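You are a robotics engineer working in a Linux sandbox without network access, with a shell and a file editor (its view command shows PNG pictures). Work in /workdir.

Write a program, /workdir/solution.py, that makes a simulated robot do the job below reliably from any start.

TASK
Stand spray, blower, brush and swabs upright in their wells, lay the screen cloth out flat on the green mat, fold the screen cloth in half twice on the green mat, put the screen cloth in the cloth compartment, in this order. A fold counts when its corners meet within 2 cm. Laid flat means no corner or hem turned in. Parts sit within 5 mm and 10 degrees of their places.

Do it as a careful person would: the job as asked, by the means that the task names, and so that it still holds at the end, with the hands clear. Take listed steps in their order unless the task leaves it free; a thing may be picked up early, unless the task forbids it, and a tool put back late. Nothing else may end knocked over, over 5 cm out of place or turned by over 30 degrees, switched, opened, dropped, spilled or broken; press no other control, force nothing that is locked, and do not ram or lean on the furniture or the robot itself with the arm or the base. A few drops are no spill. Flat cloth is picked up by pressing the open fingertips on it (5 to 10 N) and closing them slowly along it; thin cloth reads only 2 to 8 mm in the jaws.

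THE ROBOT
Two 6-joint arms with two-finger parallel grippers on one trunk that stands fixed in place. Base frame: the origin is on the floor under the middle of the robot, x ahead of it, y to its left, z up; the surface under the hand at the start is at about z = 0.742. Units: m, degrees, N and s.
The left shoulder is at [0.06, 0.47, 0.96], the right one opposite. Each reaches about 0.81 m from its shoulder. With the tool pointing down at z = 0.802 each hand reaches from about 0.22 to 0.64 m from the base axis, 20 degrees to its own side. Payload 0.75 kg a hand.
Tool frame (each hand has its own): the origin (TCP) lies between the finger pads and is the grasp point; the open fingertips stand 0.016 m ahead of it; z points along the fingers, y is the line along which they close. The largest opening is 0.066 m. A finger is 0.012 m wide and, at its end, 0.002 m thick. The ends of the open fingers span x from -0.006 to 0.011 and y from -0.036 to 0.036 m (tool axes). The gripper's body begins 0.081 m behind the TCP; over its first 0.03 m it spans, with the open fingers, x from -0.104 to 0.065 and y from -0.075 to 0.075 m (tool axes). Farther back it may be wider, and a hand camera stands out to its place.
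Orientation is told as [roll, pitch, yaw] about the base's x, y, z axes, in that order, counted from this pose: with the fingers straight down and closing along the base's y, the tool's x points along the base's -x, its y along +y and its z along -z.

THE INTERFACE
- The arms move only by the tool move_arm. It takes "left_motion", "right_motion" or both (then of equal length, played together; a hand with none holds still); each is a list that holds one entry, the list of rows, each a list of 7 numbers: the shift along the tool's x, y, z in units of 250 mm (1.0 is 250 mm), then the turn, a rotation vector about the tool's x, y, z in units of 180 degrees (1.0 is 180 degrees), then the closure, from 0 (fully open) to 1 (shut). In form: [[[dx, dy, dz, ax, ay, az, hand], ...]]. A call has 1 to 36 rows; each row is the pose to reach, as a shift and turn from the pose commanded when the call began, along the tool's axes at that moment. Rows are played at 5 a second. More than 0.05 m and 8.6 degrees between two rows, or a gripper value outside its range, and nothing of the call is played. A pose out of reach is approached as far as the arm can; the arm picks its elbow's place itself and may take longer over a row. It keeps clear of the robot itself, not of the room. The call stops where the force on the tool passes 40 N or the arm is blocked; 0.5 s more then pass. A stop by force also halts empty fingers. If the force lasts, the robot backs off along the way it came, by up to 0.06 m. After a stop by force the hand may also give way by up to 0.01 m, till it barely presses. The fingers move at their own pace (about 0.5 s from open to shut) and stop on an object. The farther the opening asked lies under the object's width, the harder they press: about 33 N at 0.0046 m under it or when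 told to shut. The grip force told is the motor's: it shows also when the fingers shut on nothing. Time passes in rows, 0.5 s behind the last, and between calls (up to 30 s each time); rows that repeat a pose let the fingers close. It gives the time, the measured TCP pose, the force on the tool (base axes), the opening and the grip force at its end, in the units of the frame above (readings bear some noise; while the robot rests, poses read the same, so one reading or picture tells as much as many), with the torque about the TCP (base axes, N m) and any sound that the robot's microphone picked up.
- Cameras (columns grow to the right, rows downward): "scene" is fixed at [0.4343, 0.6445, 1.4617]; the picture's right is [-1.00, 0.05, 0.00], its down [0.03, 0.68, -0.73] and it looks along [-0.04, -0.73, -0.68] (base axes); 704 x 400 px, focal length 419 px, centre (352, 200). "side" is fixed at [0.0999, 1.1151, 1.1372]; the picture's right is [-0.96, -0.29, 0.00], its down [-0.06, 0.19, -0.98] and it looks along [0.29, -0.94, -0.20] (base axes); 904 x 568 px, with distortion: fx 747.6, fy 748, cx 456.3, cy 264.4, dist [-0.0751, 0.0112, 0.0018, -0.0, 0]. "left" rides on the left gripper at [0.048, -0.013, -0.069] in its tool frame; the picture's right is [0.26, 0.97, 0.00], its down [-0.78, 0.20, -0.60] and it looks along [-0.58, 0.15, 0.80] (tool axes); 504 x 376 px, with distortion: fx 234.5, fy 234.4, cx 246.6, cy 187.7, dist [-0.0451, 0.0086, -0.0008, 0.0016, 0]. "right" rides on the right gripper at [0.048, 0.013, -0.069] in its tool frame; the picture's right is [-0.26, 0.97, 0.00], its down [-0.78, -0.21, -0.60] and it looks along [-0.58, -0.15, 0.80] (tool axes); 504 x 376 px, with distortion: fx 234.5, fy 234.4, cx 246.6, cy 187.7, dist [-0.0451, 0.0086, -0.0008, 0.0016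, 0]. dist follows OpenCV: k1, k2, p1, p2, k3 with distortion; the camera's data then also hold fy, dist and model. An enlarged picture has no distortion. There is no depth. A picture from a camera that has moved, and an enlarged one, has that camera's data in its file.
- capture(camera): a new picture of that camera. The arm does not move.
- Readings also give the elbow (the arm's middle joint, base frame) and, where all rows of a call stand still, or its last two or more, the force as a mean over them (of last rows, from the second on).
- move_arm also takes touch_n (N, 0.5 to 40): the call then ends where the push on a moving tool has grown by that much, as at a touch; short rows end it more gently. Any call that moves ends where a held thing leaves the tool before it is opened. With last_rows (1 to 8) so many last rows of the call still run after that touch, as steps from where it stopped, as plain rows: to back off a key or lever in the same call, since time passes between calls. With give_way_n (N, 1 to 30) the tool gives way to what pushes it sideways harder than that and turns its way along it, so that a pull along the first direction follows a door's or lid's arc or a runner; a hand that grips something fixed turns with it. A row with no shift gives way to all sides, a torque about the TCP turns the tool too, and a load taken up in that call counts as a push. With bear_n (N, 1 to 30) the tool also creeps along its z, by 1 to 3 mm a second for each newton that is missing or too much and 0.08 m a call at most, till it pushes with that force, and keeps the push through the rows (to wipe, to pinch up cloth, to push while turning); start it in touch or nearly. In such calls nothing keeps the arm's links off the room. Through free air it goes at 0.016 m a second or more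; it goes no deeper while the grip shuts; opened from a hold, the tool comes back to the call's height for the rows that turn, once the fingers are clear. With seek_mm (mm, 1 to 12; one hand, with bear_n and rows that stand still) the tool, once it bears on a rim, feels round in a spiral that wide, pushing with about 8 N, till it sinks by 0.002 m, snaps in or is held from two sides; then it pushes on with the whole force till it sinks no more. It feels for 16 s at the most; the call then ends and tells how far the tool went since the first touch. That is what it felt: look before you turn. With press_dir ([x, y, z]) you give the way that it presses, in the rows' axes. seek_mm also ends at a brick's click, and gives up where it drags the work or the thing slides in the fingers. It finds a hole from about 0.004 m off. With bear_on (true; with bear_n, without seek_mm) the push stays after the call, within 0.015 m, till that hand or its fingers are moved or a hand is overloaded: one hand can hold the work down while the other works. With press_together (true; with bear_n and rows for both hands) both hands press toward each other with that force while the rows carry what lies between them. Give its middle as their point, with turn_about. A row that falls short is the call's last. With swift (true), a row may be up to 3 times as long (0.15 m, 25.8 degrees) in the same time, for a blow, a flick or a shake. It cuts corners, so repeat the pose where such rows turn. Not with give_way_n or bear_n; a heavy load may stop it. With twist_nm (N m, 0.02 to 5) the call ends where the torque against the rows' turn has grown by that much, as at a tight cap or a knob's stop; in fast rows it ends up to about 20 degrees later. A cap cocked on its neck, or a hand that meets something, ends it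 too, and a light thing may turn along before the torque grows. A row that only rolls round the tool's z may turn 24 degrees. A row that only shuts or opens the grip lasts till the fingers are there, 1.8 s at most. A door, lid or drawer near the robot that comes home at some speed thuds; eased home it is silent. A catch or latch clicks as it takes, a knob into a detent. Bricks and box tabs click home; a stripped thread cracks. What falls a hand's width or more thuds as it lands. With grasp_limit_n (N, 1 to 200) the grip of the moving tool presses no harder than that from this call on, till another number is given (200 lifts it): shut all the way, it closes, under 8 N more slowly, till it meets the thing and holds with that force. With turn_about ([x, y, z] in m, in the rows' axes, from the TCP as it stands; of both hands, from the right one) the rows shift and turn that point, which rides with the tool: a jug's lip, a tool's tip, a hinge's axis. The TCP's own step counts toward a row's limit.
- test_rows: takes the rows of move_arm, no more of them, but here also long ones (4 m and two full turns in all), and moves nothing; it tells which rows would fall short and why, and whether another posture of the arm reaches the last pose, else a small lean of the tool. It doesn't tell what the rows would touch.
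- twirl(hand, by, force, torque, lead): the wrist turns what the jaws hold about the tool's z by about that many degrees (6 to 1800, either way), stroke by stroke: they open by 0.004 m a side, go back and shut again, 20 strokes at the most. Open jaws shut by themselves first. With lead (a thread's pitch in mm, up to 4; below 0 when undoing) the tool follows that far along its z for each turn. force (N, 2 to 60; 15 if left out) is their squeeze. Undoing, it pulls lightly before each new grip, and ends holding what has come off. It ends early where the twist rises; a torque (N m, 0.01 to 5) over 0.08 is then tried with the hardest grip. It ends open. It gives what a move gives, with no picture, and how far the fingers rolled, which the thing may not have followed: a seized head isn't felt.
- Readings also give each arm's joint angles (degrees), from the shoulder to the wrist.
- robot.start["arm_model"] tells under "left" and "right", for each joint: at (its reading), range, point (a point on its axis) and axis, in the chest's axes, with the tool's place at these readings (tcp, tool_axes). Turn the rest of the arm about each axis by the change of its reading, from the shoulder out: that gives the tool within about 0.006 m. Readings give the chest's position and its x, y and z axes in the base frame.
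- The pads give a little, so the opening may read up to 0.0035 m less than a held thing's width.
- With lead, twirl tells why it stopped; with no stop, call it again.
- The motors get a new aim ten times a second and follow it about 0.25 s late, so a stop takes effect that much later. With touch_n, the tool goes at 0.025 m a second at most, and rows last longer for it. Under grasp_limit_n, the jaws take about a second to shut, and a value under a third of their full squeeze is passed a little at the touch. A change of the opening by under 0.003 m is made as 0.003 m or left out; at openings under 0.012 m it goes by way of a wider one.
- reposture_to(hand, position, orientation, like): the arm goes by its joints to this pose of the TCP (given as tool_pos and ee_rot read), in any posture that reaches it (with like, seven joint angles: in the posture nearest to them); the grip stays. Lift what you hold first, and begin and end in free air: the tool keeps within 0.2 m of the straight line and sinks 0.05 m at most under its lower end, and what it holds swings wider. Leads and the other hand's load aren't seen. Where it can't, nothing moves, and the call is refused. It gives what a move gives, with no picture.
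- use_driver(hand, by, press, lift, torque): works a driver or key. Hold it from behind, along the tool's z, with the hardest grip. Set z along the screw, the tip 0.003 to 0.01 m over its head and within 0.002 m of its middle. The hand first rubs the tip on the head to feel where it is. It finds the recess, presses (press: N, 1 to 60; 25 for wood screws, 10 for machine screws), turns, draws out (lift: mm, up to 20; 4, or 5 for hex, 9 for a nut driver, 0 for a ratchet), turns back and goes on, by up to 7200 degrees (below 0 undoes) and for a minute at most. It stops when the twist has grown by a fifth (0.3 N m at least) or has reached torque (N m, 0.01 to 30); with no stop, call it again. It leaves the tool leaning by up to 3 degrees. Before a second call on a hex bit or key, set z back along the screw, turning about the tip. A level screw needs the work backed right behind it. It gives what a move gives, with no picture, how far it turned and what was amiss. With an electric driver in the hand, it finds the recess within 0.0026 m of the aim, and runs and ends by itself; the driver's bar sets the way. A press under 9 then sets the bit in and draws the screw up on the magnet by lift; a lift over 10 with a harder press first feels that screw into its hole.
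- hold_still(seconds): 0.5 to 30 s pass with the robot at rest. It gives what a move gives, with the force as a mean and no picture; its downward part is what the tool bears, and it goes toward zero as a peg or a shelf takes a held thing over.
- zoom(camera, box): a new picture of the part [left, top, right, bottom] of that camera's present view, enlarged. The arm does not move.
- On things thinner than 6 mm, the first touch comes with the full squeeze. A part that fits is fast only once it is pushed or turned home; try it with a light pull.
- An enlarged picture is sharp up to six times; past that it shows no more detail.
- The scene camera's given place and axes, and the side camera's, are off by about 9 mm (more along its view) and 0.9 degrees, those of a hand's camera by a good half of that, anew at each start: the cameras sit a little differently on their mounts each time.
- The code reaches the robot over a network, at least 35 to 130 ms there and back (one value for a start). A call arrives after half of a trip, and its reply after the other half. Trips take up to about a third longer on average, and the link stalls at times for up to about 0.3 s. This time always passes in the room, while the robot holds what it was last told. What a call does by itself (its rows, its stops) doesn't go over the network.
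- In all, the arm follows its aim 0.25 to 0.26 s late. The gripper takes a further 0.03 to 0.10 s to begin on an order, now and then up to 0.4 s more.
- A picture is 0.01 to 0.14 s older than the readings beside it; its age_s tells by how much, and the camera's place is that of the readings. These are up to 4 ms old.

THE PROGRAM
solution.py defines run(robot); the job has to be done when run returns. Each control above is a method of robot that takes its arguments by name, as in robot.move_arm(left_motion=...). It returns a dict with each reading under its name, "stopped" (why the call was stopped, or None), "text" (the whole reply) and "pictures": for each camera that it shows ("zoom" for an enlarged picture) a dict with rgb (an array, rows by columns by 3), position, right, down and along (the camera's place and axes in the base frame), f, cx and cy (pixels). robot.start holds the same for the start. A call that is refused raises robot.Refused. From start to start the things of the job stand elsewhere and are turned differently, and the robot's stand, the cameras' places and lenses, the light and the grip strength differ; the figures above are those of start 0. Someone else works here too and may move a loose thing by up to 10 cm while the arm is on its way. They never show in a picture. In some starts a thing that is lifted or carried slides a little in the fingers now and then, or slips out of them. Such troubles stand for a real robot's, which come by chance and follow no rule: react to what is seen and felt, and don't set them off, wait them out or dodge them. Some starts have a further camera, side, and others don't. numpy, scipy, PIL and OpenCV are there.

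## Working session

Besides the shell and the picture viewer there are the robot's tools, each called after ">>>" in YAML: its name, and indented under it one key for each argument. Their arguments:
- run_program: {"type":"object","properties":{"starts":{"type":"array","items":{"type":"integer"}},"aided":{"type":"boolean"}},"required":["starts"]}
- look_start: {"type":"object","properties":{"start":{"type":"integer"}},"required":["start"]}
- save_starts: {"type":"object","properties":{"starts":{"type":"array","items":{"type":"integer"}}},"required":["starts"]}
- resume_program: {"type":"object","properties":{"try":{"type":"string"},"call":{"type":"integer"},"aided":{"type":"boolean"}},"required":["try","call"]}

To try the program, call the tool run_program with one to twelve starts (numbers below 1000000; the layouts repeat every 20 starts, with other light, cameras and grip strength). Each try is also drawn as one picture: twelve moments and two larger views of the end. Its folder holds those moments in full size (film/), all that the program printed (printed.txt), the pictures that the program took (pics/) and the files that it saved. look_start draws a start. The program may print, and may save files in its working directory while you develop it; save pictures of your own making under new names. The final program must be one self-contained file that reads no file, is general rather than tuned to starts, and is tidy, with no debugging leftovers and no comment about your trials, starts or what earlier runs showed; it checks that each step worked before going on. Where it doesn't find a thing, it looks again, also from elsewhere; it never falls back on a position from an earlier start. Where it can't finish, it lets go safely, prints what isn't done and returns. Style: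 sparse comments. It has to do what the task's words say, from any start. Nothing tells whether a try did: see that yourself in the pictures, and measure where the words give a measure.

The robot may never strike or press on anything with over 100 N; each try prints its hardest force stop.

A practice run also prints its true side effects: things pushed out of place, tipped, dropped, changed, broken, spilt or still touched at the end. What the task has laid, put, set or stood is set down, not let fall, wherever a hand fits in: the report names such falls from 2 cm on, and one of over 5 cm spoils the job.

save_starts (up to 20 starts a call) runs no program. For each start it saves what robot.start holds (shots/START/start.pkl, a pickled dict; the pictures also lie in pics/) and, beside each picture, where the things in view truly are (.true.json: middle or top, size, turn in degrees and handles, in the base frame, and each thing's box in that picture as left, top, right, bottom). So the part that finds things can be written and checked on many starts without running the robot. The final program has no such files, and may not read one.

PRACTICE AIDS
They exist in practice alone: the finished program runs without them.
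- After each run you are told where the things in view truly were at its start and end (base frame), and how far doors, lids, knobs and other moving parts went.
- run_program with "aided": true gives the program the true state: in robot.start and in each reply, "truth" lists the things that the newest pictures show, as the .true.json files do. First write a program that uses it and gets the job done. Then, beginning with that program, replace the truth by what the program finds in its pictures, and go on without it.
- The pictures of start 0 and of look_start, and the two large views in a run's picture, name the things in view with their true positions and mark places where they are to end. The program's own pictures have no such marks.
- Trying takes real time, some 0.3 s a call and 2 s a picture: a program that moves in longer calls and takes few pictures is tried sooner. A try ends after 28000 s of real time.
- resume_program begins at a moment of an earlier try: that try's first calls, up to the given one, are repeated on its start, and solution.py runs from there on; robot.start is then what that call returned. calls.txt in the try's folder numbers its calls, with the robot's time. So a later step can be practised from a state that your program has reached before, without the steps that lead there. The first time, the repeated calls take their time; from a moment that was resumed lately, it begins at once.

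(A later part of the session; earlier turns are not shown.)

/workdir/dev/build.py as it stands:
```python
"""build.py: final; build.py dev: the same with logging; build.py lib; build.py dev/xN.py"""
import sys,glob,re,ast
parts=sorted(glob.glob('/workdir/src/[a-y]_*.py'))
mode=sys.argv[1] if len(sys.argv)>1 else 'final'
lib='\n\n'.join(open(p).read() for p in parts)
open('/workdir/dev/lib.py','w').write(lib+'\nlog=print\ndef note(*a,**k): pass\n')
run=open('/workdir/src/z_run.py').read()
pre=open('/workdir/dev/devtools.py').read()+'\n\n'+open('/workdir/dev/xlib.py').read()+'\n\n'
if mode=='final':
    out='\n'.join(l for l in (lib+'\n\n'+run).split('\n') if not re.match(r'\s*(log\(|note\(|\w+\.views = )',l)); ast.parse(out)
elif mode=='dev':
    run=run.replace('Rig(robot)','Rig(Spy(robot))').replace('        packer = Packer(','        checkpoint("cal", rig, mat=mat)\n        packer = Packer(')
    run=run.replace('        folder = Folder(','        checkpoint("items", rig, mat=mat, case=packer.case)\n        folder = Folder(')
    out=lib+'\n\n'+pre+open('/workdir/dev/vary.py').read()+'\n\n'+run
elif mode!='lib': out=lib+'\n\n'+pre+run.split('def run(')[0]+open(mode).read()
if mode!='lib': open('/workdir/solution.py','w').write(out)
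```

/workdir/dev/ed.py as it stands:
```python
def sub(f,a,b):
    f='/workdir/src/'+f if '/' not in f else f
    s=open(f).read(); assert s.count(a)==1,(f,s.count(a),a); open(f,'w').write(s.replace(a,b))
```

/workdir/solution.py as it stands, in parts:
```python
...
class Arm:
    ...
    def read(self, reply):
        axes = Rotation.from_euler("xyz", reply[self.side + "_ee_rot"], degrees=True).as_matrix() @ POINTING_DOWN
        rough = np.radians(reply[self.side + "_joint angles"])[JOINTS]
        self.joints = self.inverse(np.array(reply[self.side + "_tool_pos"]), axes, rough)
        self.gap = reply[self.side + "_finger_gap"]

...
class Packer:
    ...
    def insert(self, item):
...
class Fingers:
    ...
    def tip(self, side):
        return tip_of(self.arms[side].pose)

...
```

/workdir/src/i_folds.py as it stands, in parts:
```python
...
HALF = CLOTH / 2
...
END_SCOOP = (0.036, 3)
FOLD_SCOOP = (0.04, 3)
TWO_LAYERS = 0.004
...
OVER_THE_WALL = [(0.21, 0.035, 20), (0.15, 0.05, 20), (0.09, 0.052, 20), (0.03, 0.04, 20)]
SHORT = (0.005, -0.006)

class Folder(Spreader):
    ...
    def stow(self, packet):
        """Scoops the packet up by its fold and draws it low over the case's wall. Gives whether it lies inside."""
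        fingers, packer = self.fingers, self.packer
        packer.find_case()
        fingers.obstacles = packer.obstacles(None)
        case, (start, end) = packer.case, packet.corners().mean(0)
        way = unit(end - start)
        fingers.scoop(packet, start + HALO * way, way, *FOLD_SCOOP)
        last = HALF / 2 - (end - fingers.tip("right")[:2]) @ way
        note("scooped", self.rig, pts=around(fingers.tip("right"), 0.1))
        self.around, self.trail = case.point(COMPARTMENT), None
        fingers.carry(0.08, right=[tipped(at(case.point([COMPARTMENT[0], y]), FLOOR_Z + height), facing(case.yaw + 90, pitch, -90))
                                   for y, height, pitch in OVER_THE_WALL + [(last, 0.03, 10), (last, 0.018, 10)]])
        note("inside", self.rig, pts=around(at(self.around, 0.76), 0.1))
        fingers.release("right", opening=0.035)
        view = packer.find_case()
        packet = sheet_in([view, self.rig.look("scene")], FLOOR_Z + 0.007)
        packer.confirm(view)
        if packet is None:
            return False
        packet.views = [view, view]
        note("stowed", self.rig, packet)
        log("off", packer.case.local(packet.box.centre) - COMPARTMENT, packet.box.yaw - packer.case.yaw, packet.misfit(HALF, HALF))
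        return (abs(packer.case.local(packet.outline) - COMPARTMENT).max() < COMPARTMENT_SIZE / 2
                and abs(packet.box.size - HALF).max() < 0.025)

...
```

```bash
cd /workdir; cat src/e_sheet.py; cat dev/sm.py; cat dev/devtools.py | head -120
```

```text
# ---------------------------------------------------------------- seeing the cloth

CLOTH = 0.294
CLOTH_Z = MAT_Z + 0.001
# How far outside the hem its outline is seen.
HALO = 0.0025
CLEAN = 1.0
# A pinch leaves a crease that would turn a corner up, so it is made this far along a hem, and just inside it.
DEEP = 0.0445
INSET = 0.0175


def yellowness(view):
    """Above 0.5 on the cloth, in its shadows and its sheen too."""
    _, red, blue = view.colours(0.6)
    hue, logs = (red > -0.05) & (red < 0.6), view.logs(0.6)
    chroma, sure = np.exp(logs[0]) - np.exp(logs[2]), hue & (red - blue > 1.0)
    level = np.median(chroma[sure]) if sure.sum() > 50 else np.inf
    return hue * np.maximum((red - blue) / 2.0, 1.2 * chroma / level).clip(0, 1)


class Hold:
    """A place on the cloth's outline, with the way into the cloth."""

    def __init__(self, point, inward=None, flaw=0.0):
        self.point, self.inward, self.flaw = point, inward, flaw

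    def spots(self, toward=None):
        return [] if self.inward is None else [(0.0, self.point + 0.007 * self.inward, self.inward)]


class Vertex:
    """A convex bend of the cloth's outline, with the two edges that leave it."""

    def __init__(self, outline, index):
        self.tip = outline[index]
        self.edges, anchors, runs = [], [], []
        for way in (-1, 1):
            points = outline[(index + way * np.arange(4, len(outline) // 2)) % len(outline)]
            middle = points[:16].mean(0)
            along = np.linalg.svd(points[:16] - middle)[2][0]
            along *= np.sign(along @ (middle - self.tip))
            reach = (points - self.tip) @ along
            astray = abs((points - middle) @ left_of(along)) > 0.004 + 0.1 * reach
            self.edges.append(along)
            anchors.append(middle)
            runs.append(reach[np.argmax(np.r_[astray[1:], True])])
        self.inward = unit(sum(self.edges))
        self.angle = np.degrees(np.arccos(np.clip(self.edges[0] @ self.edges[1], -1, 1)))
        normals = left_of(np.array(self.edges))
        self.normals = normals * np.sign(normals @ self.inward)[:, None]
        self.point = self.tip
        if 50 < self.angle < 130:
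            self.point = np.linalg.solve(self.normals, (self.normals * anchors).sum(1))
        self.blunt = norm(self.point - self.tip)
        self.flaw = abs(self.angle - 90) / 25 + self.blunt / 0.025 + max(0.0, 1 - min(runs) / 0.09)

    def spots(self, toward=None):
        """Places to pinch, as (cost, middle, way of closing); the best closes across the way to the other hand."""
        return [(0.0 if toward is None else 4 * abs(edge @ unit(toward)), self.point + DEEP * edge + INSET * normal, edge)
                for edge, normal in zip(self.edges, self.normals)]


class Sheet:
    """The cloth's outline on the table."""

    def __init__(self, grid, mask, z):
        cells = max(cv2.findContours(mask.astype(np.uint8), cv2.RETR_EXTERNAL, cv2.CHAIN_APPROX_NONE)[0], key=len)
        rough = gaussian_filter(grid.points(cells[:, 0]), (1.2, 0), mode="wrap")
        rough = np.vstack([rough, rough[:1]])
        length = np.r_[0, np.cumsum(norm(np.diff(rough, axis=0)))]
        outline = np.stack([np.interp(np.arange(0, length[-1], 0.002), length, c) for c in rough.T], -1)
        area = (left_of(outline) * np.roll(outline, -1, 0)).sum() / 2
        self.grid, self.mask, self.z = grid, mask, z
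        self.outline, self.area = outline[::1 if area > 0 else -1], abs(area)
        self.centre = grid.xy[mask].mean(0)
        self.box = Rectangle.around(self.outline)
        before = self.outline - np.roll(self.outline, 10, 0)
        after = np.roll(before, -10, 0)
        bend = np.degrees(np.arctan2((left_of(before) * after).sum(1), (before * after).sum(1)))
        self.bend, self.normals = bend, left_of(unit(np.roll(self.outline, -4, 0) - np.roll(self.outline, 4, 0)))
        peaks = (bend > 28) & (bend == np.max([np.roll(bend, k) for k in range(-10, 11)], 0))
        self.vertices = [Vertex(self.outline, k) for k in np.flatnonzero(peaks)]

    def nearest(self, point):
        return min(self.vertices, key=lambda v: norm(v.point - point))

    def holds(self, clear=0.045):
        """The clean corners, and places on smooth stretches of the outline."""
        smooth = (abs(self.bend) < 20) & self.covers(self.outline + 0.032 * self.normals)
        for vertex in self.vertices:
            smooth &= norm(self.outline - vertex.tip) > (clear if vertex.angle < 130 else 0.7 * clear)
        return [v for v in self.vertices if v.flaw < CLEAN] + [
            Hold(self.outline[k], self.normals[k], CLEAN + abs(self.bend[k]) / 40) for k in np.flatnonzero(smooth)[::5]]

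    def covers(self, points):
        return sample(np.float32(self.mask), self.grid.cells(points), 0) > 0.5

    def shift_in(self, view, spot, reach):
        """How far the outline near a spot lies from where it was, by a closer view."""
        near = (norm(self.outline - spot) < 0.07) & view.shows(np.c_[self.outline, np.full(len(self.outline), self.z)])
        tries = np.mgrid[-reach:reach + 1e-4:0.001, -reach:reach + 1e-4:0.001].reshape(2, -1).T
        yellow = cv2.GaussianBlur(np.float32(yellowness(view) > 0.5), (0, 0), 1.5)
        inner, outer = (self.outline[near] + tries[:, None] + step * self.normals[near] for step in (0.0025, -0.0025))
        inner, outer = (sample(yellow, view.project(np.dstack([xy, np.full(xy.shape[:2], self.z)])), 0) for xy in (inner, outer))
        rating = (inner - outer).sum(1) / (near.sum() + 3) - 0.12 * norm(tries) / reach
        log("shift", tries[rating.argmax()], round(rating.max(), 2), near.sum())
        if rating.max() < 0.22:
            raise Lost
        return tries[rating.argmax()]

    def gap_to(self, points):
        return norm(np.asarray(points)[..., None, :] - self.outline).min(-1)

    def corners(self):
        """Where straight lines through its sides meet, as [near, far][right, left]; or None."""
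        local, half, lines = self.box.local(self.outline), self.box.size / 2, []
        for axis, sign in itertools.product((0, 1), (-1, 1)):
            side = local[(sign * local[:, axis] > half[axis] - 0.03) & (abs(local[:, 1 - axis]) < half[1 - axis] - 0.032)]
            if len(side) < 20:
                return None
            slope, offset = np.polyfit(side[:, 1 - axis], side[:, axis], 1)
            lines.append(np.r_[np.roll([1, -slope], axis), offset])
        return self.box.point([[np.linalg.solve([a[:2], b[:2]], [a[2], b[2]]) for b in lines[2:]] for a in lines[:2]])

    def misfit(self, depth, width):
        """How far it is from a full rectangle of this size along x and y: by its sides' lengths, and by their bends."""
        corners = self.corners()
        if corners is None:
            return np.inf, np.inf
        ring = corners.reshape(4, 2)[[0, 2, 3, 1]]
        lengths = norm(np.roll(ring, -1, 0) - ring) - 2 * HALO - (depth, width, depth, width)
        rim = np.linspace(ring, np.roll(ring, -1, 0), 100).reshape(-1, 2)
        gaps = norm(rim[:, None] - self.outline)
        return abs(lengths).max(), max(gaps.min(0).max(), gaps.min(1).max())


def sheet_in(views, z):
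    """The cloth where all hand cameras that see a place show it, or None. The scene camera fills in the rest."""
    grid = Raster((0.12, -0.75), (0.85, 0.55), 0.0015)
    points = np.dstack([grid.xy, np.full(grid.shape, z)])[::3, ::3]
    yellow = np.array([grid.warp(view, yellowness(view), z) > 0.5 for view in views])
    shown = np.array([cv2.resize(view.shows(points).astype(np.uint8), grid.shape[::-1]) > 0 for view in views[:-1]])
    mask = np.where(shown.any(0), (yellow[:-1] | ~shown).all(0), yellow.any(0))
    parts = blobs(morph(mask, cv2.MORPH_CLOSE, 5), 1000)
    return Sheet(grid, parts[0], z) if parts else None


def see_cloth(rig, around, sides=HANDS, distance=0.48, z=CLOTH_Z):
    """Looks at the cloth with these hands, and again from elsewhere if it is not where it was thought."""
    for elsewhere in ((0.38, 0.15), (0.45, -0.15), (0.42, -0.4), (0.55, 0.2), (0.42, 0.0)):
        rig.lift(*sides, height=0.9)
        rig.move(speed=0.22, closures=dict.fromkeys(sides, 0.0),
                 **{side: rig.vantage(side, at(around, z), distance) for side in sides})
        region = at(around, z) + 0.25 * np.array(list(itertools.product((-1, 1), (-1, 1), (0,))))
        views = [rig.look(side) for side in sides] + [rig.look_at("scene", region, 1.0)]
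        sheet = sheet_in(views, z)
        if sheet and norm(sheet.centre - around) < 0.13:
            sheet.views = views
            return sheet
        around = sheet.centre if sheet else np.array(elsewhere)
    raise GiveUp("the cloth was not found")
"""one compact line per start: the cloth states in order"""
import sys,re
for d in sys.argv[1:]:
    t=open(d+'/log.txt').read(); t=t[t.find('CHECKPOINT items') if 'CHECKPOINT items' in t else 0:]; out=[]
    for l in t.split('\n'):
        l=re.sub(r'np.float64\(([^)]*)\)',r'\1',l)
        m=re.match(r'n(\d+)_(look|stowed) c (\d+) t [\d.]+ w \d+ +(\[\[.*?\]\]|None) ([\d.]+|None) (.*?) ?\[[-\d.]+, [-\d.]+\] ?\(',l)
        if m:
            q=m[6].replace(', ',',')
            q=re.sub(r'FLAT sides (\S+) z (\S+) top \d+',r'F\1z\2',q); q=re.sub(r'STRIP \S+=(\d+) \S+=(\d+)',r'STRIP \1,\2',q); q=re.sub(r' top \d+','',q).replace('PACKET max ','PK')
            out.append(('\n   ' if q else '')+('n%s c%s '%(m[1],m[3]) if q else '')+m[5].lstrip('0')+(' '+q if q else ''))
        elif l.startswith('pinched'): out.append('p'+'/'.join(str(round(float(x)*1000)) for x in re.findall(r'0\.\d+',l)) if not re.search(r'0\.00[3-9]|0\.01',l) else 'p'+'/'.join('%.1f'%(float(x)*1000) for x in re.findall(r'0\.\d+',l)))
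        elif l.startswith('draw'): out.append('D')
        elif l.startswith('widen'): out.append('W%d'%(float(l.split()[2])*1000))
        elif l.startswith('misfit 0.294 0.294') and 'inf' not in l:
            v=[float(x) for x in re.findall(r'[\d.]+',l[l.index('['):l.index(']')])]
            if max(v)<.025: out.append('m%d,%d'%(v[0]*1000,v[1]*1000))
        elif l.startswith('LOST'): out.append('LOST:'+'>'.join(re.findall(r', in (\w+)',l)[-2:]))
        elif 'TOO NEAR' in l: out.append('NEAR')
        elif 'passed its limit' in l: out.append('FORCE')
        elif 'note:' in l: out.append('!')
        elif l.startswith(('Stopped','The kit')): out.append(l[:22])
    print(d[-7:].replace('start',''),re.sub(r'(! )+','! ',' '.join(out)))
import pickle, time, os, traceback
np.set_printoptions(linewidth=200, suppress=True, precision=3)
class Spy:
    """dev wrapper: counts calls, keeps truth"""
    def __init__(s, robot, n0=0):
        s._r = robot; s.start = robot.start; s.Refused = robot.Refused; s.n = n0; s.truth = {}; s.time = 0
        s._note(robot.start)
    def _note(s, r):
        for t in r.get('truth') or []: s.truth[t['name']] = t
        s.time = r.get('time_s', s.time)
    def __getattr__(s, name):
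        if name.startswith('_'): raise AttributeError(name)
        f = getattr(s._r, name)
        def g(**k):
            s.n += 1
            r = f(**k); s._note(r)
            if r.get('stopped'): log('   [%d] %s stopped: %s' % (s.n, name, r['stopped']))
            odd = [l for l in r['text'].split('\n') if not l.startswith(('left_', 'right_', 'left joints', 'right joints', 'chest', 'time', 'taken', 'stopped')) and 'times;' not in l and 'so far' not in l and 'truth' not in l]
            if odd and name != 'test_rows': log('   [%d] %s note: %s' % (s.n, name, ' | '.join(odd)[:300]))
            return r
        return g
def checkpoint(name, rig, **things):
    spy = rig.robot; rig.robot = None
    pickle.dump(dict(rig=rig.__dict__ | dict(arms={k: a.__dict__ for k, a in rig.arms.items()}), n=spy.n, start=spy.start,
                     things={k: (type(v).__name__, v.__dict__) for k, v in things.items()}), open(name + '.ckpt', 'wb'))
    rig.robot = spy
    log('CHECKPOINT', name, 'call', spy.n, 'time', spy.time)
def restore(path, robot):
    D = pickle.load(open(path, 'rb'))
    def make(cls, d):
        o = object.__new__(cls); o.__dict__.update(d); return o
    rig = make(Rig, D['rig']); rig.arms = {k: make(Arm, a) for k, a in rig.arms.items()}
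    rig.robot = Spy(robot, D['n']); rig.robot.start = D['start']
    return rig, {k: make(globals()[c], d) for k, (c, d) in D['things'].items()}
def save(name, rgb): cv2.imwrite(name, np.ascontiguousarray(rgb[..., ::-1]))

import builtins
T0=time.time()
def log(*a):
    with open('log.txt','a') as f: builtins.print(*a,file=f)
print=log
NOTE=[0]
TN=dict(spray='spray bottle',blower='air blower',brush='dust brush',swabs='swab tube')
def note_item(tag,rig,item,place=None,view=None,rating=None,case=None,well=None):
    t=rig.robot.truth.get(TN[item.name],{}); foot,axis=place or (item.foot,item.axis)
    if view is not None:
        im=cv2.resize(np.ascontiguousarray(view.rgb),None,fx=2,fy=2,interpolation=cv2.INTER_CUBIC)
        pts=foot+item.edges(foot,axis,view)[0]@upright_to(axis).T
        if case is not None:
            loc,_=case.rims([item],False); pts=np.r_[pts,np.c_[case.point(loc[:,:2]),np.full(len(loc),case.z)]]
        for q in view.project(pts)*2+.5: cv2.circle(im,tuple(np.int32(q.clip(-1e4,1e4)*16).tolist()),12,(255,255,0),-1,cv2.LINE_AA,4)
        save(tag+'_'+item.name+'.png',im)
    log(tag,item.name,'c',rig.robot.n,'t',rig.robot.time,'w',round(time.time()-T0),'foot',(foot*1000).round(1),'axis',axis[:2].round(3),'r',None if rating is None else np.round(rating,2),
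        '' if well is None else 'off well %s'%((foot-well)*1000).round(1),'true',t.get('centre'),t.get('tilt'),'gap',[a.gap for a in rig.arms.values()])
def note(name,rig,sheet=None,pts=None,**k):
    """dev: picture and truth of this moment"""
    NOTE[0]+=1; tag='n%02d_%s'%(NOTE[0],name)
    if 'item' in k: return note_item(tag,rig,**k)
    if sheet is None:
        if pts is None: pts=np.array([[x,y,z] for x in (.25,.62) for y in (-.3,.12) for z in (.74,1.05 if name=='hung' else .8)])
        save(tag+'.png',rig.look_at('scene',pts,1.0).rgb)
    t=rig.robot.truth.get('screen cloth',{})
    if sheet is not None:
        g=Raster((.2,-.57),(.7,.35),.001); c=sheet.centre
        g=Raster(c-[.22,.26],c+[.22,.26],.001)
        pts=np.dstack([g.xy,np.full(g.shape,CLOTH_Z)])
        im=g.warp(sheet.views[-1],sheet.views[-1].rgb,CLOTH_Z)*.6
        for v in sheet.views[-2::-1]:
            m=v.shows(pts[::4,::4]); m=cv2.resize(m.astype(np.uint8),g.shape[::-1])>0; im[m]=g.warp(v,v.rgb,CLOTH_Z)[m]
        im=np.ascontiguousarray(im.clip(0,255).astype(np.uint8)); P=lambda p:tuple(int(round(a)) for a in g.cells(p))
        cv2.polylines(im,[g.cells(sheet.outline).round().astype(np.int32)],True,(255,255,255),1)
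        for v in sheet.vertices:
            cv2.circle(im,P(v.point),4,(0,255,255),1); cv2.putText(im,'%.1f'%v.flaw,P(v.point+v.inward*.03),0,.5,(0,0,255),2)
        for k,q in enumerate(t.get('own_corners',[])): cv2.circle(im,P(q),3,(255,0,0),-1)
        cv2.putText(im,tag,(3,15),0,.5,(255,255,255),1)
        save(tag+'.png',im); pickle.dump(([v.__dict__ for v in sheet.views],t),open(tag+'.pkl','wb'))
    log(tag,'c',rig.robot.n,'t',rig.robot.time,'w',round(time.time()-T0),t.get('own_corners'),t.get('lies_open'),quality(t),[a.gap for a in rig.arms.values()],
        '' if sheet is None else ('area %.3f'%(sheet.area/CLOTH**2),sheet.box.size.round(3).tolist()))
def which_start():
    return int(os.getcwd().split('start')[-1].split('_')[0])
def adopt(robot, ckpt, n0=0):
    """resume anywhere: calibration from a checkpoint, state from robot.start"""
    rig, things = restore(ckpt, robot); rig.robot.n = n0
    rig.take(robot.start)
    for a in rig.arms.values():
        a.wanted = a.joints.copy(); a.goal = a.pose; a.aim = a.forward(a.servo_aim(a.joints, 0))[:2]; a.aim_known = False
        a.closure = 1.0 if a.gap < .012 else float(np.clip(1 - a.gap / JAW, 0, 1))
    return rig, things
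def closeup(rig, name, p, side, dist=.17, r=.05):
    rig.lift(side); rig.move(speed=.22, closures={side: 0.0}, **{side: rig.vantage(side, np.array(p, float), dist)})
    save(name + '.png', rig.look_at(side, np.array(p) + r * np.array(list(itertools.product((-1, 1), (-1, 1), (0,)))), 1.0).rgb)
def true_corners(rig): return np.array(rig.robot.truth['screen cloth']['own_corners'])
def quality(t):
    if 'own_corners' not in t: return ''
    c=np.array(t['own_corners']); o=t['lies_open']; r=lambda a:np.round(np.array(a)*1000).astype(int).tolist()
    if o>.85:
        best=None
        for m in (1,-1):
            q=np.array([[-1,-1],[1,-1],[1,1],[-1,1]])*.147*[1,m]; u,_,v=np.linalg.svd((c[:,:2]-c[:,:2].mean(0)).T@q); e=c[:,:2]-c[:,:2].mean(0)-q@(u@v).T
        return 'FLAT sides %s z %s top %s'%(r(norm(c-np.roll(c,1,0))-.294),r(c[:,2]-.742),r(t['top_z']-.742))
    if .42<o<.62:
        d=sorted((norm(c[i]-c[j]),i,j) for i in range(4) for j in range(i))[:2]
        if d[1][0]<.05: return 'STRIP '+' '.join('%s=%d'%(r((c[i]-c[j])*np.sign(c[i,2]-c[j,2]+1e-6)),l*1000) for l,i,j in d)
    if o<.36 and norm(c[:,None]-c).max()<.07: return 'PACKET max %d %s top %s'%(norm(c[:,None]-c).max()*1000,r(c-at(c.mean(0),.742)),r(t['top_z']-.742))
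    return ''
class _Suppress:
    def __init__(s, *k): s.k = k
    def __enter__(s): pass
    def __exit__(s, t, v, tb):
        if t is None or not issubclass(t, s.k): return False
        fr = traceback.extract_tb(tb)
        if fr[0].name == 'work': log('LOST', ['File line %d, in %s' % (f.lineno, f.name) for f in fr][-3:])
        return True
class contextlib: suppress = _Suppress
```

```bash
cd /workdir; cat src/b_arms.py
```

```text
# ---------------------------------------------------------------- arms

JOINTS = [0, 1, 3, 4, 5, 6]
# How far each joint trails its aim, by friction and by droop: a fixed part and a part per N m.
FRICTION = np.radians([[0.17, 0.50, 0.48, 0.17, 0.24, 0.20], [0, 0.10, 0, 0, 0, 0]])
DROOP = np.radians([[0, 0.25, 0, 0, 0, 0], [0, 0.17, 0.11, 0.7, 0.38, 0]])
# Error terms of an arm: joint zeros, sag per N m, stand shift, camera shift, camera turn.
ERROR_MEAN = np.r_[np.zeros(6), np.radians([0, 0.04, 0.13, 0, -0.3, 0]), np.zeros(9)]
ERROR_SPREAD = np.r_[np.radians([1, 1, 1, 3, 1.5, 3]), np.radians([0.01, 0.03, 0.05, 0.3, 0.2, 0.1]),
                     [0.003] * 3, [0.005] * 3, np.radians([0.5] * 3)]

# Balls that fit closely around a hand: x, y, z in its tool frame, and the radius.
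HAND_HULL = np.array([(-0.088, 0, -0.115, 0.033), (-0.05, 0, -0.125, 0.035), (0.05, 0, -0.08, 0.03), (0, 0, -0.125, 0.055),
                      (0, -0.05, -0.1, 0.035), (0, 0.05, -0.1, 0.035), (0, 0, -0.17, 0.045), (0, 0, -0.2, 0.045),
                      (0, -0.03, -0.05, 0.025), (0, 0.03, -0.05, 0.025), (0, 0, -0.005, 0.035)])


class Arm:
    """Kinematics of one arm, with the errors between its readings and its true pose."""

    def __init__(self, side, start):
        model = start["arm_model"][side]
        chest, chest_axes = np.array(start["chest position"]), np.array(start["chest axes"]).T
        self.side = side
        self.zero = np.radians(model["at"])[JOINTS]
        self.limits = np.radians(model["range"])[JOINTS]
        self.pivots = chest + np.array(model["point"])[JOINTS] @ chest_axes.T
        self.hinges = unit(np.array(model["axis"])[JOINTS] @ chest_axes.T)
        u, _, v = np.linalg.svd(chest_axes @ np.array(model["tool_axes"]).T)
        self.home = (chest + chest_axes @ model["tcp"], u @ v)
        self.shoulder = self.pivots[1]
        self.hand_length = norm(self.home[0] - self.pivots[4])
        self.links = norm(np.diff(self.pivots[[1, 2, 4]], axis=0))
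        self.span = self.links.sum()
        upper, lower = unit(np.diff(self.pivots[[1, 2, 4]], axis=0))
        self.straight_elbow = self.zero[2] - np.arccos(upper @ lower)
        position, axes = View(start["pictures"][side]).told
        tcp = np.array(start[side + "_tool_pos"])
        self.mount = (self.home[1].T @ (position - tcp), self.home[1].T @ axes)
        self.errors = ERROR_MEAN.copy()
        self.joints = self.zero.copy()
        self.read(start)
        self.wanted = self.joints.copy()
        self.aim = self.forward(self.joints)[:2]
        self.aim_known = False
        self.goal = self.pose
        self.closure = float(np.clip(1 - self.gap / JAW, 0, 1))

    def forward(self, joints):
        turn, shift, pivots, hinges = np.eye(3), np.zeros(3), [], []
        for pivot, hinge, angle in zip(self.pivots, self.hinges, joints - self.zero):
            pivots.append(turn @ pivot + shift)
            hinges.append(turn @ hinge)
            step = rotation(hinge * angle)
            shift = shift + turn @ (pivot - step @ pivot)
            turn = turn @ step
        return turn @ self.home[0] + shift, turn @ self.home[1], np.array(pivots), np.array(hinges)

    def inverse(self, position, axes, joints):
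        stretch = position - self.hand_length * axes[:, 2] - self.shoulder
        position = position - unit(stretch) * max(0.0, norm(stretch) - self.span + 0.001)
        for _ in range(25):
            p, r, pivots, hinges = self.forward(joints)
            miss = np.r_[position - p, turn_between(r, axes)]
            if norm(miss) < 2e-5:
                break
            jacobian = np.vstack([np.cross(hinges, p - pivots).T, hinges.T])
            step = np.linalg.solve(jacobian.T @ jacobian + 1e-5 * np.eye(6), jacobian.T @ miss)
            joints = joints + step * min(1.0, 0.3 / norm(step))
            joints[2] = max(joints[2], self.straight_elbow + 0.05)
        return joints

    def torques(self, joints):
        tcp, axes, pivots, hinges = self.forward(joints)
        centres = np.array([pivots[0], *((pivots[1:5] + pivots[2:6]) / 2), tcp - axes @ [0.01, 0, 0.095]])
        weights = -9.81 * np.outer([0, 0.8, 0.35, 0.4, 0.12, 0.55], UP)
        return np.array([np.cross(centres[j:] - pivots[j], weights[j:]).sum(0) @ hinges[j] for j in range(6)])

    def servo_aim(self, joints, way):
        """The joint aim that brings the arm to these joints when it moves this way (-1 to 1 for each)."""
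        load = self.torques(joints)
        return joints - DROOP[0] - DROOP[1] * load + way * (FRICTION[0] + FRICTION[1] * abs(load))

    def true_pose(self, joints, errors=None, torques=None):
        errors = self.errors if errors is None else errors
        torques = self.torques(joints) if torques is None else torques
        position, axes = self.forward(joints + errors[:6] + errors[6:12] * torques)[:2]
        return position + errors[12:15], axes

    def joints_for(self, pose, seed):
        """The joint readings at which the tool truly has this pose."""
        joints = self.inverse(pose[0] - self.errors[12:15], pose[1], seed + self.errors[:6]) - self.errors[:6]
        return joints - self.errors[6:12] * self.torques(joints)

    def camera(self, tool, errors=None):
        errors = self.errors if errors is None else errors
        return (tool[0] + tool[1] @ (self.mount[0] + errors[15:18]),
                tool[1] @ rotation(errors[18:21]) @ self.mount[1])

    def joints_of(self, view):
        axes = view.told[1] @ self.mount[1].T
        return self.inverse(view.told[0] - axes @ self.mount[0], axes, self.joints)

    def read(self, reply):
        axes = Rotation.from_euler("xyz", reply[self.side + "_ee_rot"], degrees=True).as_matrix() @ POINTING_DOWN
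        rough = np.radians(reply[self.side + "_joint angles"])[JOINTS]
        self.joints = self.inverse(np.array(reply[self.side + "_tool_pos"]), axes, rough)
        self.gap = reply[self.side + "_finger_gap"]

    @property
    def pose(self):
        return self.true_pose(self.joints)

    def outward(self, point):
        return bearing(np.asarray(point)[:2] - self.shoulder[:2])

    def can(self, pose):
        """Whether the pose is in reach, clear of the joints' ends and of a straight wrist."""
        position, axes = pose
        stretch = position - self.hand_length * axes[:, 2] - self.shoulder
        if not 0.19 < norm(stretch) < self.span - 0.014:
            return False
        upper = self.upper_arm(stretch)
        forearm = unit(stretch - upper)
        hinge = unit(np.cross(forearm, axes[:, 2]))
        return (unit(upper)[2] > np.sin(np.radians(11)) and hinge @ np.cross(UP, unit(at(stretch, 0))) > -0.5
                and hinge @ axes[:, 1] > -0.93 and np.cos(np.radians(119)) < forearm @ axes[:, 2] < np.cos(np.radians(20)))

    def upper_arm(self, stretch):
        """From the shoulder to the elbow, when the wrist is this far from the shoulder."""
        length, (upper, lower) = norm(stretch), self.links
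        angle = np.arcsin(stretch[2] / length) + np.arccos(min(1.0, (upper ** 2 + length ** 2 - lower ** 2) / (2 * upper * length)))
        return upper * (unit(at(stretch, 0)) * np.cos(angle) + UP * np.sin(angle))

    def hull(self, pose):
        """Centres and radii of balls around the hand and the forearm."""
        wrist = pose[0] - self.hand_length * pose[1][:, 2]
        forearm = np.linspace(wrist, self.shoulder + self.upper_arm(wrist - self.shoulder), 7)
        return np.r_[pose[0] + HAND_HULL[:, :3] @ pose[1].T, forearm], np.r_[HAND_HULL[:, 3], np.full(7, 0.04)]

    def reach(self, point, yaw=None, least=0, most=70, ahead=0.0):
        """The pose at a point that leans outward no more than it has to, or None."""
        out = self.outward(point)
        for lean in np.arange(least, most + 0.1, 2):
            axes = facing(out, lean, 0 if yaw is None else yaw - out)
            if self.can((point - ahead * axes[:, 2], axes)):
                return point - ahead * axes[:, 2], axes
        return None

    def level(self, point, yaw):
        """The most upright pose that has both fingertips at the height of the point, or None."""
        for lean in sorted(range(-30, 41, 2), key=abs):
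            axes = facing(yaw, lean)
            if self.can((point - TIP * axes[:, 2], axes)):
                return point - TIP * axes[:, 2], axes
        return None

    def bulk(self):
        """Balls, as (centre, radius), that enclose the arm and the hand."""
        tcp, axes = self.pose
        joints = self.forward(self.joints + self.errors[:6])[2][[1, 2, 4]]
        chain = np.vstack([self.shoulder - 0.1 * UP, joints, tcp - 0.12 * axes[:, 2]])
        balls = [(p, 0.07) for a, b in zip(chain, chain[1:]) for p in np.linspace(a, b, 6)]
        return balls + [(tcp + axes @ [x, 0, z], radius) for x, z, radius in (
            (-0.05, -0.13, 0.1), (0.02, -0.11, 0.09), (0.06, -0.075, 0.045), (0, -0.055, 0.03 + self.gap / 2),
            (0, -0.025, 0.02 + self.gap / 2), (0, 0.003, 0.015 + self.gap / 2))]

    def above(self, pose, height):
        """A pose higher up with the same yaw."""
        return self.reach(pose[0] + height * UP, self.yaw(pose)) or (pose[0] + height * UP, pose[1])

    def yaw(self, pose):
        return bearing(-(rotation(-tilt_of(pose)) @ pose[1])[:, 0])

    def blend(self, a, b, part):
        """Orientation between two poses; the roll goes the way round that the wrist allows."""
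        def split(pose):
            out = self.outward(pose[0])
            return np.r_[tilt_of(pose), out + wrap(self.yaw(pose) - out)]
        mixed = split(a) * (1 - part) + split(b) * part
        return rotation(mixed[:3]) @ facing(mixed[3])

    def line(self, start, end, count):
        return [(start[0] + (end[0] - start[0]) * k / count, self.blend(start, end, k / count))
                for k in range(1, count + 1)]

    def rows_needed(self, start, end, speed):
        path = [start] + self.line(start, end, 4)
        turn = sum(norm(turn_between(a[1], b[1])) for a, b in zip(path, path[1:]))
        return max(1, int(np.ceil(max(norm(end[0] - start[0]) / (speed / 5), np.degrees(turn) / 6.5))))


class Rig:
    """The robot, moved and looked through in true coordinates."""

    def __init__(self, robot):
        self.robot = robot
        self.arms = {side: Arm(side, robot.start) for side in HANDS}
        self.scene = View(robot.start["pictures"]["scene"]).told
        self.reply = robot.start

    def take(self, reply):
        self.reply = reply
        for arm in self.arms.values():
            arm.read(reply)
        return reply

    def send(self, plans, **options):
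        """Plays lists of (joint aims, closure). Gives the reason of a stop, or None."""
        rows = {side: [(*self.arms[side].forward(q)[:2], closure) for q, closure in plan]
                for side, plan in plans.items()}
        last = {side: self.arms[side].aim for side in plans}
        steps = []
        for row in zip(*rows.values()):
            row = dict(zip(rows, row))
            turns = {side: turn_between(last[side][1], row[side][1]) for side in row}
            longest = max(max(norm(row[s][0] - last[s][0]) / 0.049, norm(turns[s]) / 0.147) for s in row)
            parts = 1 + int(longest / (3 if options.get("swift") else 1))
            for part in np.arange(1, parts + 1) / parts:
                steps.append({s: (last[s][0] + (row[s][0] - last[s][0]) * part,
                                  rotation(turns[s] * part) @ last[s][1], row[s][2]) for s in row})
            last = row
        for chunk in np.array_split(np.arange(len(steps)), -(-len(steps) // 36)):
            motions = {}
            for side in plans:
                origin, axes = self.arms[side].aim
                motions[side + "_motion"] = [[
                    [*map(float, axes.T @ (p - origin) / 0.25), *map(float, axes.T @ turn_between(axes, r) / np.pi),
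                     float(np.clip(closure, 0, 1))] for p, r, closure in (steps[k][side] for k in chunk)]]
            stopped = self.take(self.robot.move_arm(**motions, **options))["stopped"]
            for side in plans:
                arm = self.arms[side]
                arm.aim, arm.closure = steps[chunk[-1]][side][:2], steps[chunk[-1]][side][2]
                if stopped:
                    arm.aim, arm.goal, arm.wanted = arm.forward(arm.joints)[:2], arm.pose, arm.joints
                    arm.aim_known = False
            if stopped:
                return stopped
        return None

    def follow(self, paths, closures=None, relax=True, **options):
        """Follows equally long lists of true poses, leading each joint by its friction."""
        plans = {}
        for side, path in paths.items():
            arm = self.arms[side]
            joints, ways = [arm.wanted], [np.zeros(6)]
            for pose in path:
                joints.append(arm.joints_for(pose, joints[-1]))
                ways.append(np.clip(ways[-1] + (joints[-1] - joints[-2]) / np.radians(0.3), -1, 1))
            shut = np.broadcast_to((closures or {}).get(side, arm.closure), len(path))
            plans[side] = [(arm.servo_aim(q, way), c) for q, way, c in zip(joints[1:], ways[1:], shut)]
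            if relax:
                plans[side] += [plans[side][-1]] * 2 + [(arm.servo_aim(joints[-1], 0), shut[-1])]
            arm.goal, arm.wanted = path[-1], joints[-1]
        return self.send(plans, **options)

    def paths(self, routes, speed):
        """The rows along straight lines through equally long lists of poses."""
        paths = {side: route[:1] for side, route in routes.items()}
        for leg in list(zip(*routes.values()))[1:]:
            count = max(self.arms[side].rows_needed(paths[side][-1], end, speed) for side, end in zip(routes, leg))
            for side, end in zip(routes, leg):
                paths[side] += self.arms[side].line(paths[side][-1], end, count)
        return paths

    def gaps(self, paths):
        """The room between the two arms in each row."""
        gaps = []
        for row in zip(*paths.values()):
            (a, a_radii), (b, b_radii) = (arm.hull(dict(zip(paths, row)).get(side, arm.goal)) for side, arm in self.arms.items())
            gaps.append((norm(a[:, None] - b) - a_radii[:, None] - b_radii).min())
        return np.array(gaps)

    def move(self, speed=0.17, closures=None, relax=True, close=False, **routes):
        """Goes in straight lines through a pose, or a list of poses, for each hand given. They may only meet if close."""
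        routes = {side: route if isinstance(route, list) else [route] for side, route in routes.items()}
        paths = self.paths({side: [self.arms[side].goal] + route for side, route in routes.items()}, speed)
        gaps = self.gaps(paths)
        if gaps.min() < min(0.0, gaps[0]) - 0.004 and not close:
            log("TOO NEAR", gaps.round(3))
            return "the arms would meet"
        for side in routes:
            arm = self.arms[side]
            if not arm.aim_known and arm.goal[0][2] > TABLE_Z + 0.04:
                self.synchronise(side)
        stopped = self.follow({side: path[1:] for side, path in paths.items()}, closures, relax)
        for side in routes:
            arm = self.arms[side]
            if abs(arm.wanted - arm.joints).max() > np.radians(2.5) or norm(arm.pose[0] - arm.goal[0]) > 0.009:
                arm.aim_known = False
        return stopped

    def settle(self, *sides, within=0.0012):
        """Nudges the joints until the tools are at their goals."""
        extra = {side: np.zeros(6) for side in sides}
        for side in sides:
            if not self.arms[side].aim_known and self.arms[side].goal[0][2] > TABLE_Z + 0.04:
                self.synchronise(side)
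        for _ in range(4):
            plans = {}
            for side in sides:
                arm = self.arms[side]
                miss = arm.wanted - arm.joints
                if norm(arm.pose[0] - arm.goal[0]) > within or norm(miss) > np.radians(1.0):
                    extra[side] = np.where(extra[side] * miss > 0, extra[side], 0) + 0.7 * miss.clip(-0.02, 0.02)
                    push = arm.servo_aim(arm.wanted + extra[side], 0.9 * np.tanh(miss / np.radians(0.04)))
                    plans[side] = [(push, arm.closure)] * 3 + [(arm.servo_aim(arm.wanted, 0), arm.closure)]
            if not plans or self.send(plans):
                return

    def home_in(self, side, poses):
        """Goes through poses that lie close together, adding at each what the joints fell short by before."""
        arm, way, extra = self.arms[side], np.zeros(6), np.zeros(6)
        for pose in poses:
            joints = arm.joints_for(pose, arm.wanted)
            way = np.clip(way + (joints - arm.wanted) / np.radians(0.3), -1, 1)
            arm.goal, arm.wanted = pose, joints
            if self.send({side: [(arm.servo_aim(joints + extra, way), arm.closure)] * 2}):
                raise Lost
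            extra += 0.7 * (joints - arm.joints).clip(-0.01, 0.01)
            log("  home", ((arm.pose[0] - pose[0]) * 1000).round(1), np.degrees(arm.joints - joints).round(2))

    def synchronise(self, side):
        """Makes the controller's aim known again; only in free air."""
        arm = self.arms[side]
        position, axes = arm.forward(arm.servo_aim(arm.wanted, 0))[:2]
        angles = Rotation.from_matrix(axes @ POINTING_DOWN).as_euler("xyz", degrees=True)
        like = np.zeros(7)
        like[JOINTS] = np.degrees(arm.wanted)
        try:
            self.take(self.robot.reposture_to(hand=side, position=position.tolist(), orientation=angles.tolist(),
                                              like=like.tolist()))
            arm.aim, arm.aim_known = (position, axes), True
        except self.robot.Refused:
            pass

    def jaws(self, openings, rows=2, **options):
        """Sets the opening, in metres, of each hand given."""
        plans = {}
        for side, opening in openings.items():
            arm = self.arms[side]
            still = arm.inverse(*arm.aim, arm.wanted)
            plans[side] = [(still, closure) for closure in np.linspace(arm.closure, 1 - opening / JAW, rows + 1)[1:]]
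        return self.send(plans, **options)

    def press(self, side, force, opening=None, rows=3, way=-UP, **options):
        """Bears with a force, straight down unless told otherwise, and may close the fingers meanwhile."""
        arm = self.arms[side]
        opening = JAW * (1 - arm.closure) if opening is None else opening
        aim = arm.aim
        stopped = self.jaws({side: opening}, rows, bear_n=force, press_dir=(way @ aim[1]).tolist(), **options)
        if not stopped:
            arm.aim = (aim[0] + way * (way @ (arm.forward(arm.joints)[0] - aim[0])), aim[1])
        arm.goal, arm.wanted, arm.aim_known = arm.pose, arm.joints, False
        return stopped

    def look(self, camera, box=None):
        if box is None:
            view = View(self.robot.capture(camera=camera)["pictures"][camera])
        else:
            view = View(self.robot.zoom(camera=camera, box=[int(v) for v in box])["pictures"]["zoom"])
        view.camera, view.tool = camera, None
        view.balls = [ball for side in HANDS if side != camera for ball in self.arms[side].bulk()]
        if camera == "scene":
            view.position, view.axes = self.scene
        else:
            arm = self.arms[camera]
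            view.joints, view.gap = arm.joints_of(view), arm.gap
            view.tool = arm.true_pose(view.joints)
            view.position, view.axes = arm.camera(view.tool)
        return view

    def look_at(self, camera, points, margin=1.15):
        """An enlarged picture that takes in these points."""
        frame = View(self.robot.start["pictures"][camera])
        pose = self.scene if camera == "scene" else self.arms[camera].camera(self.arms[camera].pose)
        pixels = np.clip(frame.project(points, pose), 0, frame.size)
        low, high = pixels.min(0), pixels.max(0)
        half = frame.size / 2 * np.clip(((high - low) * margin / frame.size).max(), 1 / 6, 1)
        middle = np.clip((low + high) / 2, half, frame.size - half)
        if half[0] > 0.45 * frame.size[0]:
            return self.look(camera)
        return self.look(camera, np.round(np.r_[middle - half, middle + half]))

    def lift(self, *sides, height=0.87):
        """Raises those hands straight up that are lower than this."""
        low = {side: self.arms[side].goal for side in sides if self.arms[side].goal[0][2] < height - 0.01}
        if low:
            self.move(relax=False, **{side: [(pose[0] + 0.03 * UP, pose[1]), self.arms[side].above(pose, max(height - pose[0][2], 0.03))]
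                                      for side, pose in low.items()})

    def vantage(self, side, target, distance):
        """A pose from which the hand's camera sees the target between the open fingers."""
        arm = self.arms[side]
        for lean in range(0, 62, 3):
            axes = facing(arm.outward(target), lean)
            pose = (target - axes @ (arm.mount[0] + distance * unit([-0.42, 0, 1])), axes)
            if arm.can(pose):
                return pose
        return self.parked(side)

    def parked(self, side):
        arm = self.arms[side]
        out = 12.0 if side == "left" else 0.0
        return at(arm.shoulder[:2] + 0.27 * towards(out), 1.03), facing(out)

    def park(self, *sides):
        self.move(speed=0.22, **{side: self.parked(side) for side in sides or HANDS})
```

```bash
cd /workdir; python3 - <<'E'
import sys; sys.path.insert(0,'dev')
from ed import sub
sub('src/i_folds.py','FOLD_SCOOP = (0.04, 3)','FOLD_SCOOP = (0.036, 3)')
sub('src/i_folds.py','SHORT = (0.005, -0.006)','SHORT = (0.001, -0.008)')
sub('src/i_folds.py',"last = HALF / 2 - (end - fingers.tip(\"right\")[:2]) @ way","last = HALF / 2 - 0.007 - (end - fingers.tip(\"right\")[:2]) @ way")
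E
python3 dev/build.py dev; python3 -c "import ast;ast.parse(open('solution.py').read())"; grep -n "SHORT\|last = " solution.py
```

```text
416:        last = {side: self.arms[side].aim for side in plans}
426:            last = row
2017:                last = spans_hem(left, right) and (sheet.centre - right.point) @ left_of(left.point - right.point) < 0
2097:SHORT = (0.001, -0.008)
2134:        length = (start + end - 2 * tip) @ way - SHORT[arm.gap < TWO_LAYERS]
2151:        last = HALF / 2 - 0.007 - (end - fingers.tip("right")[:2]) @ way
```

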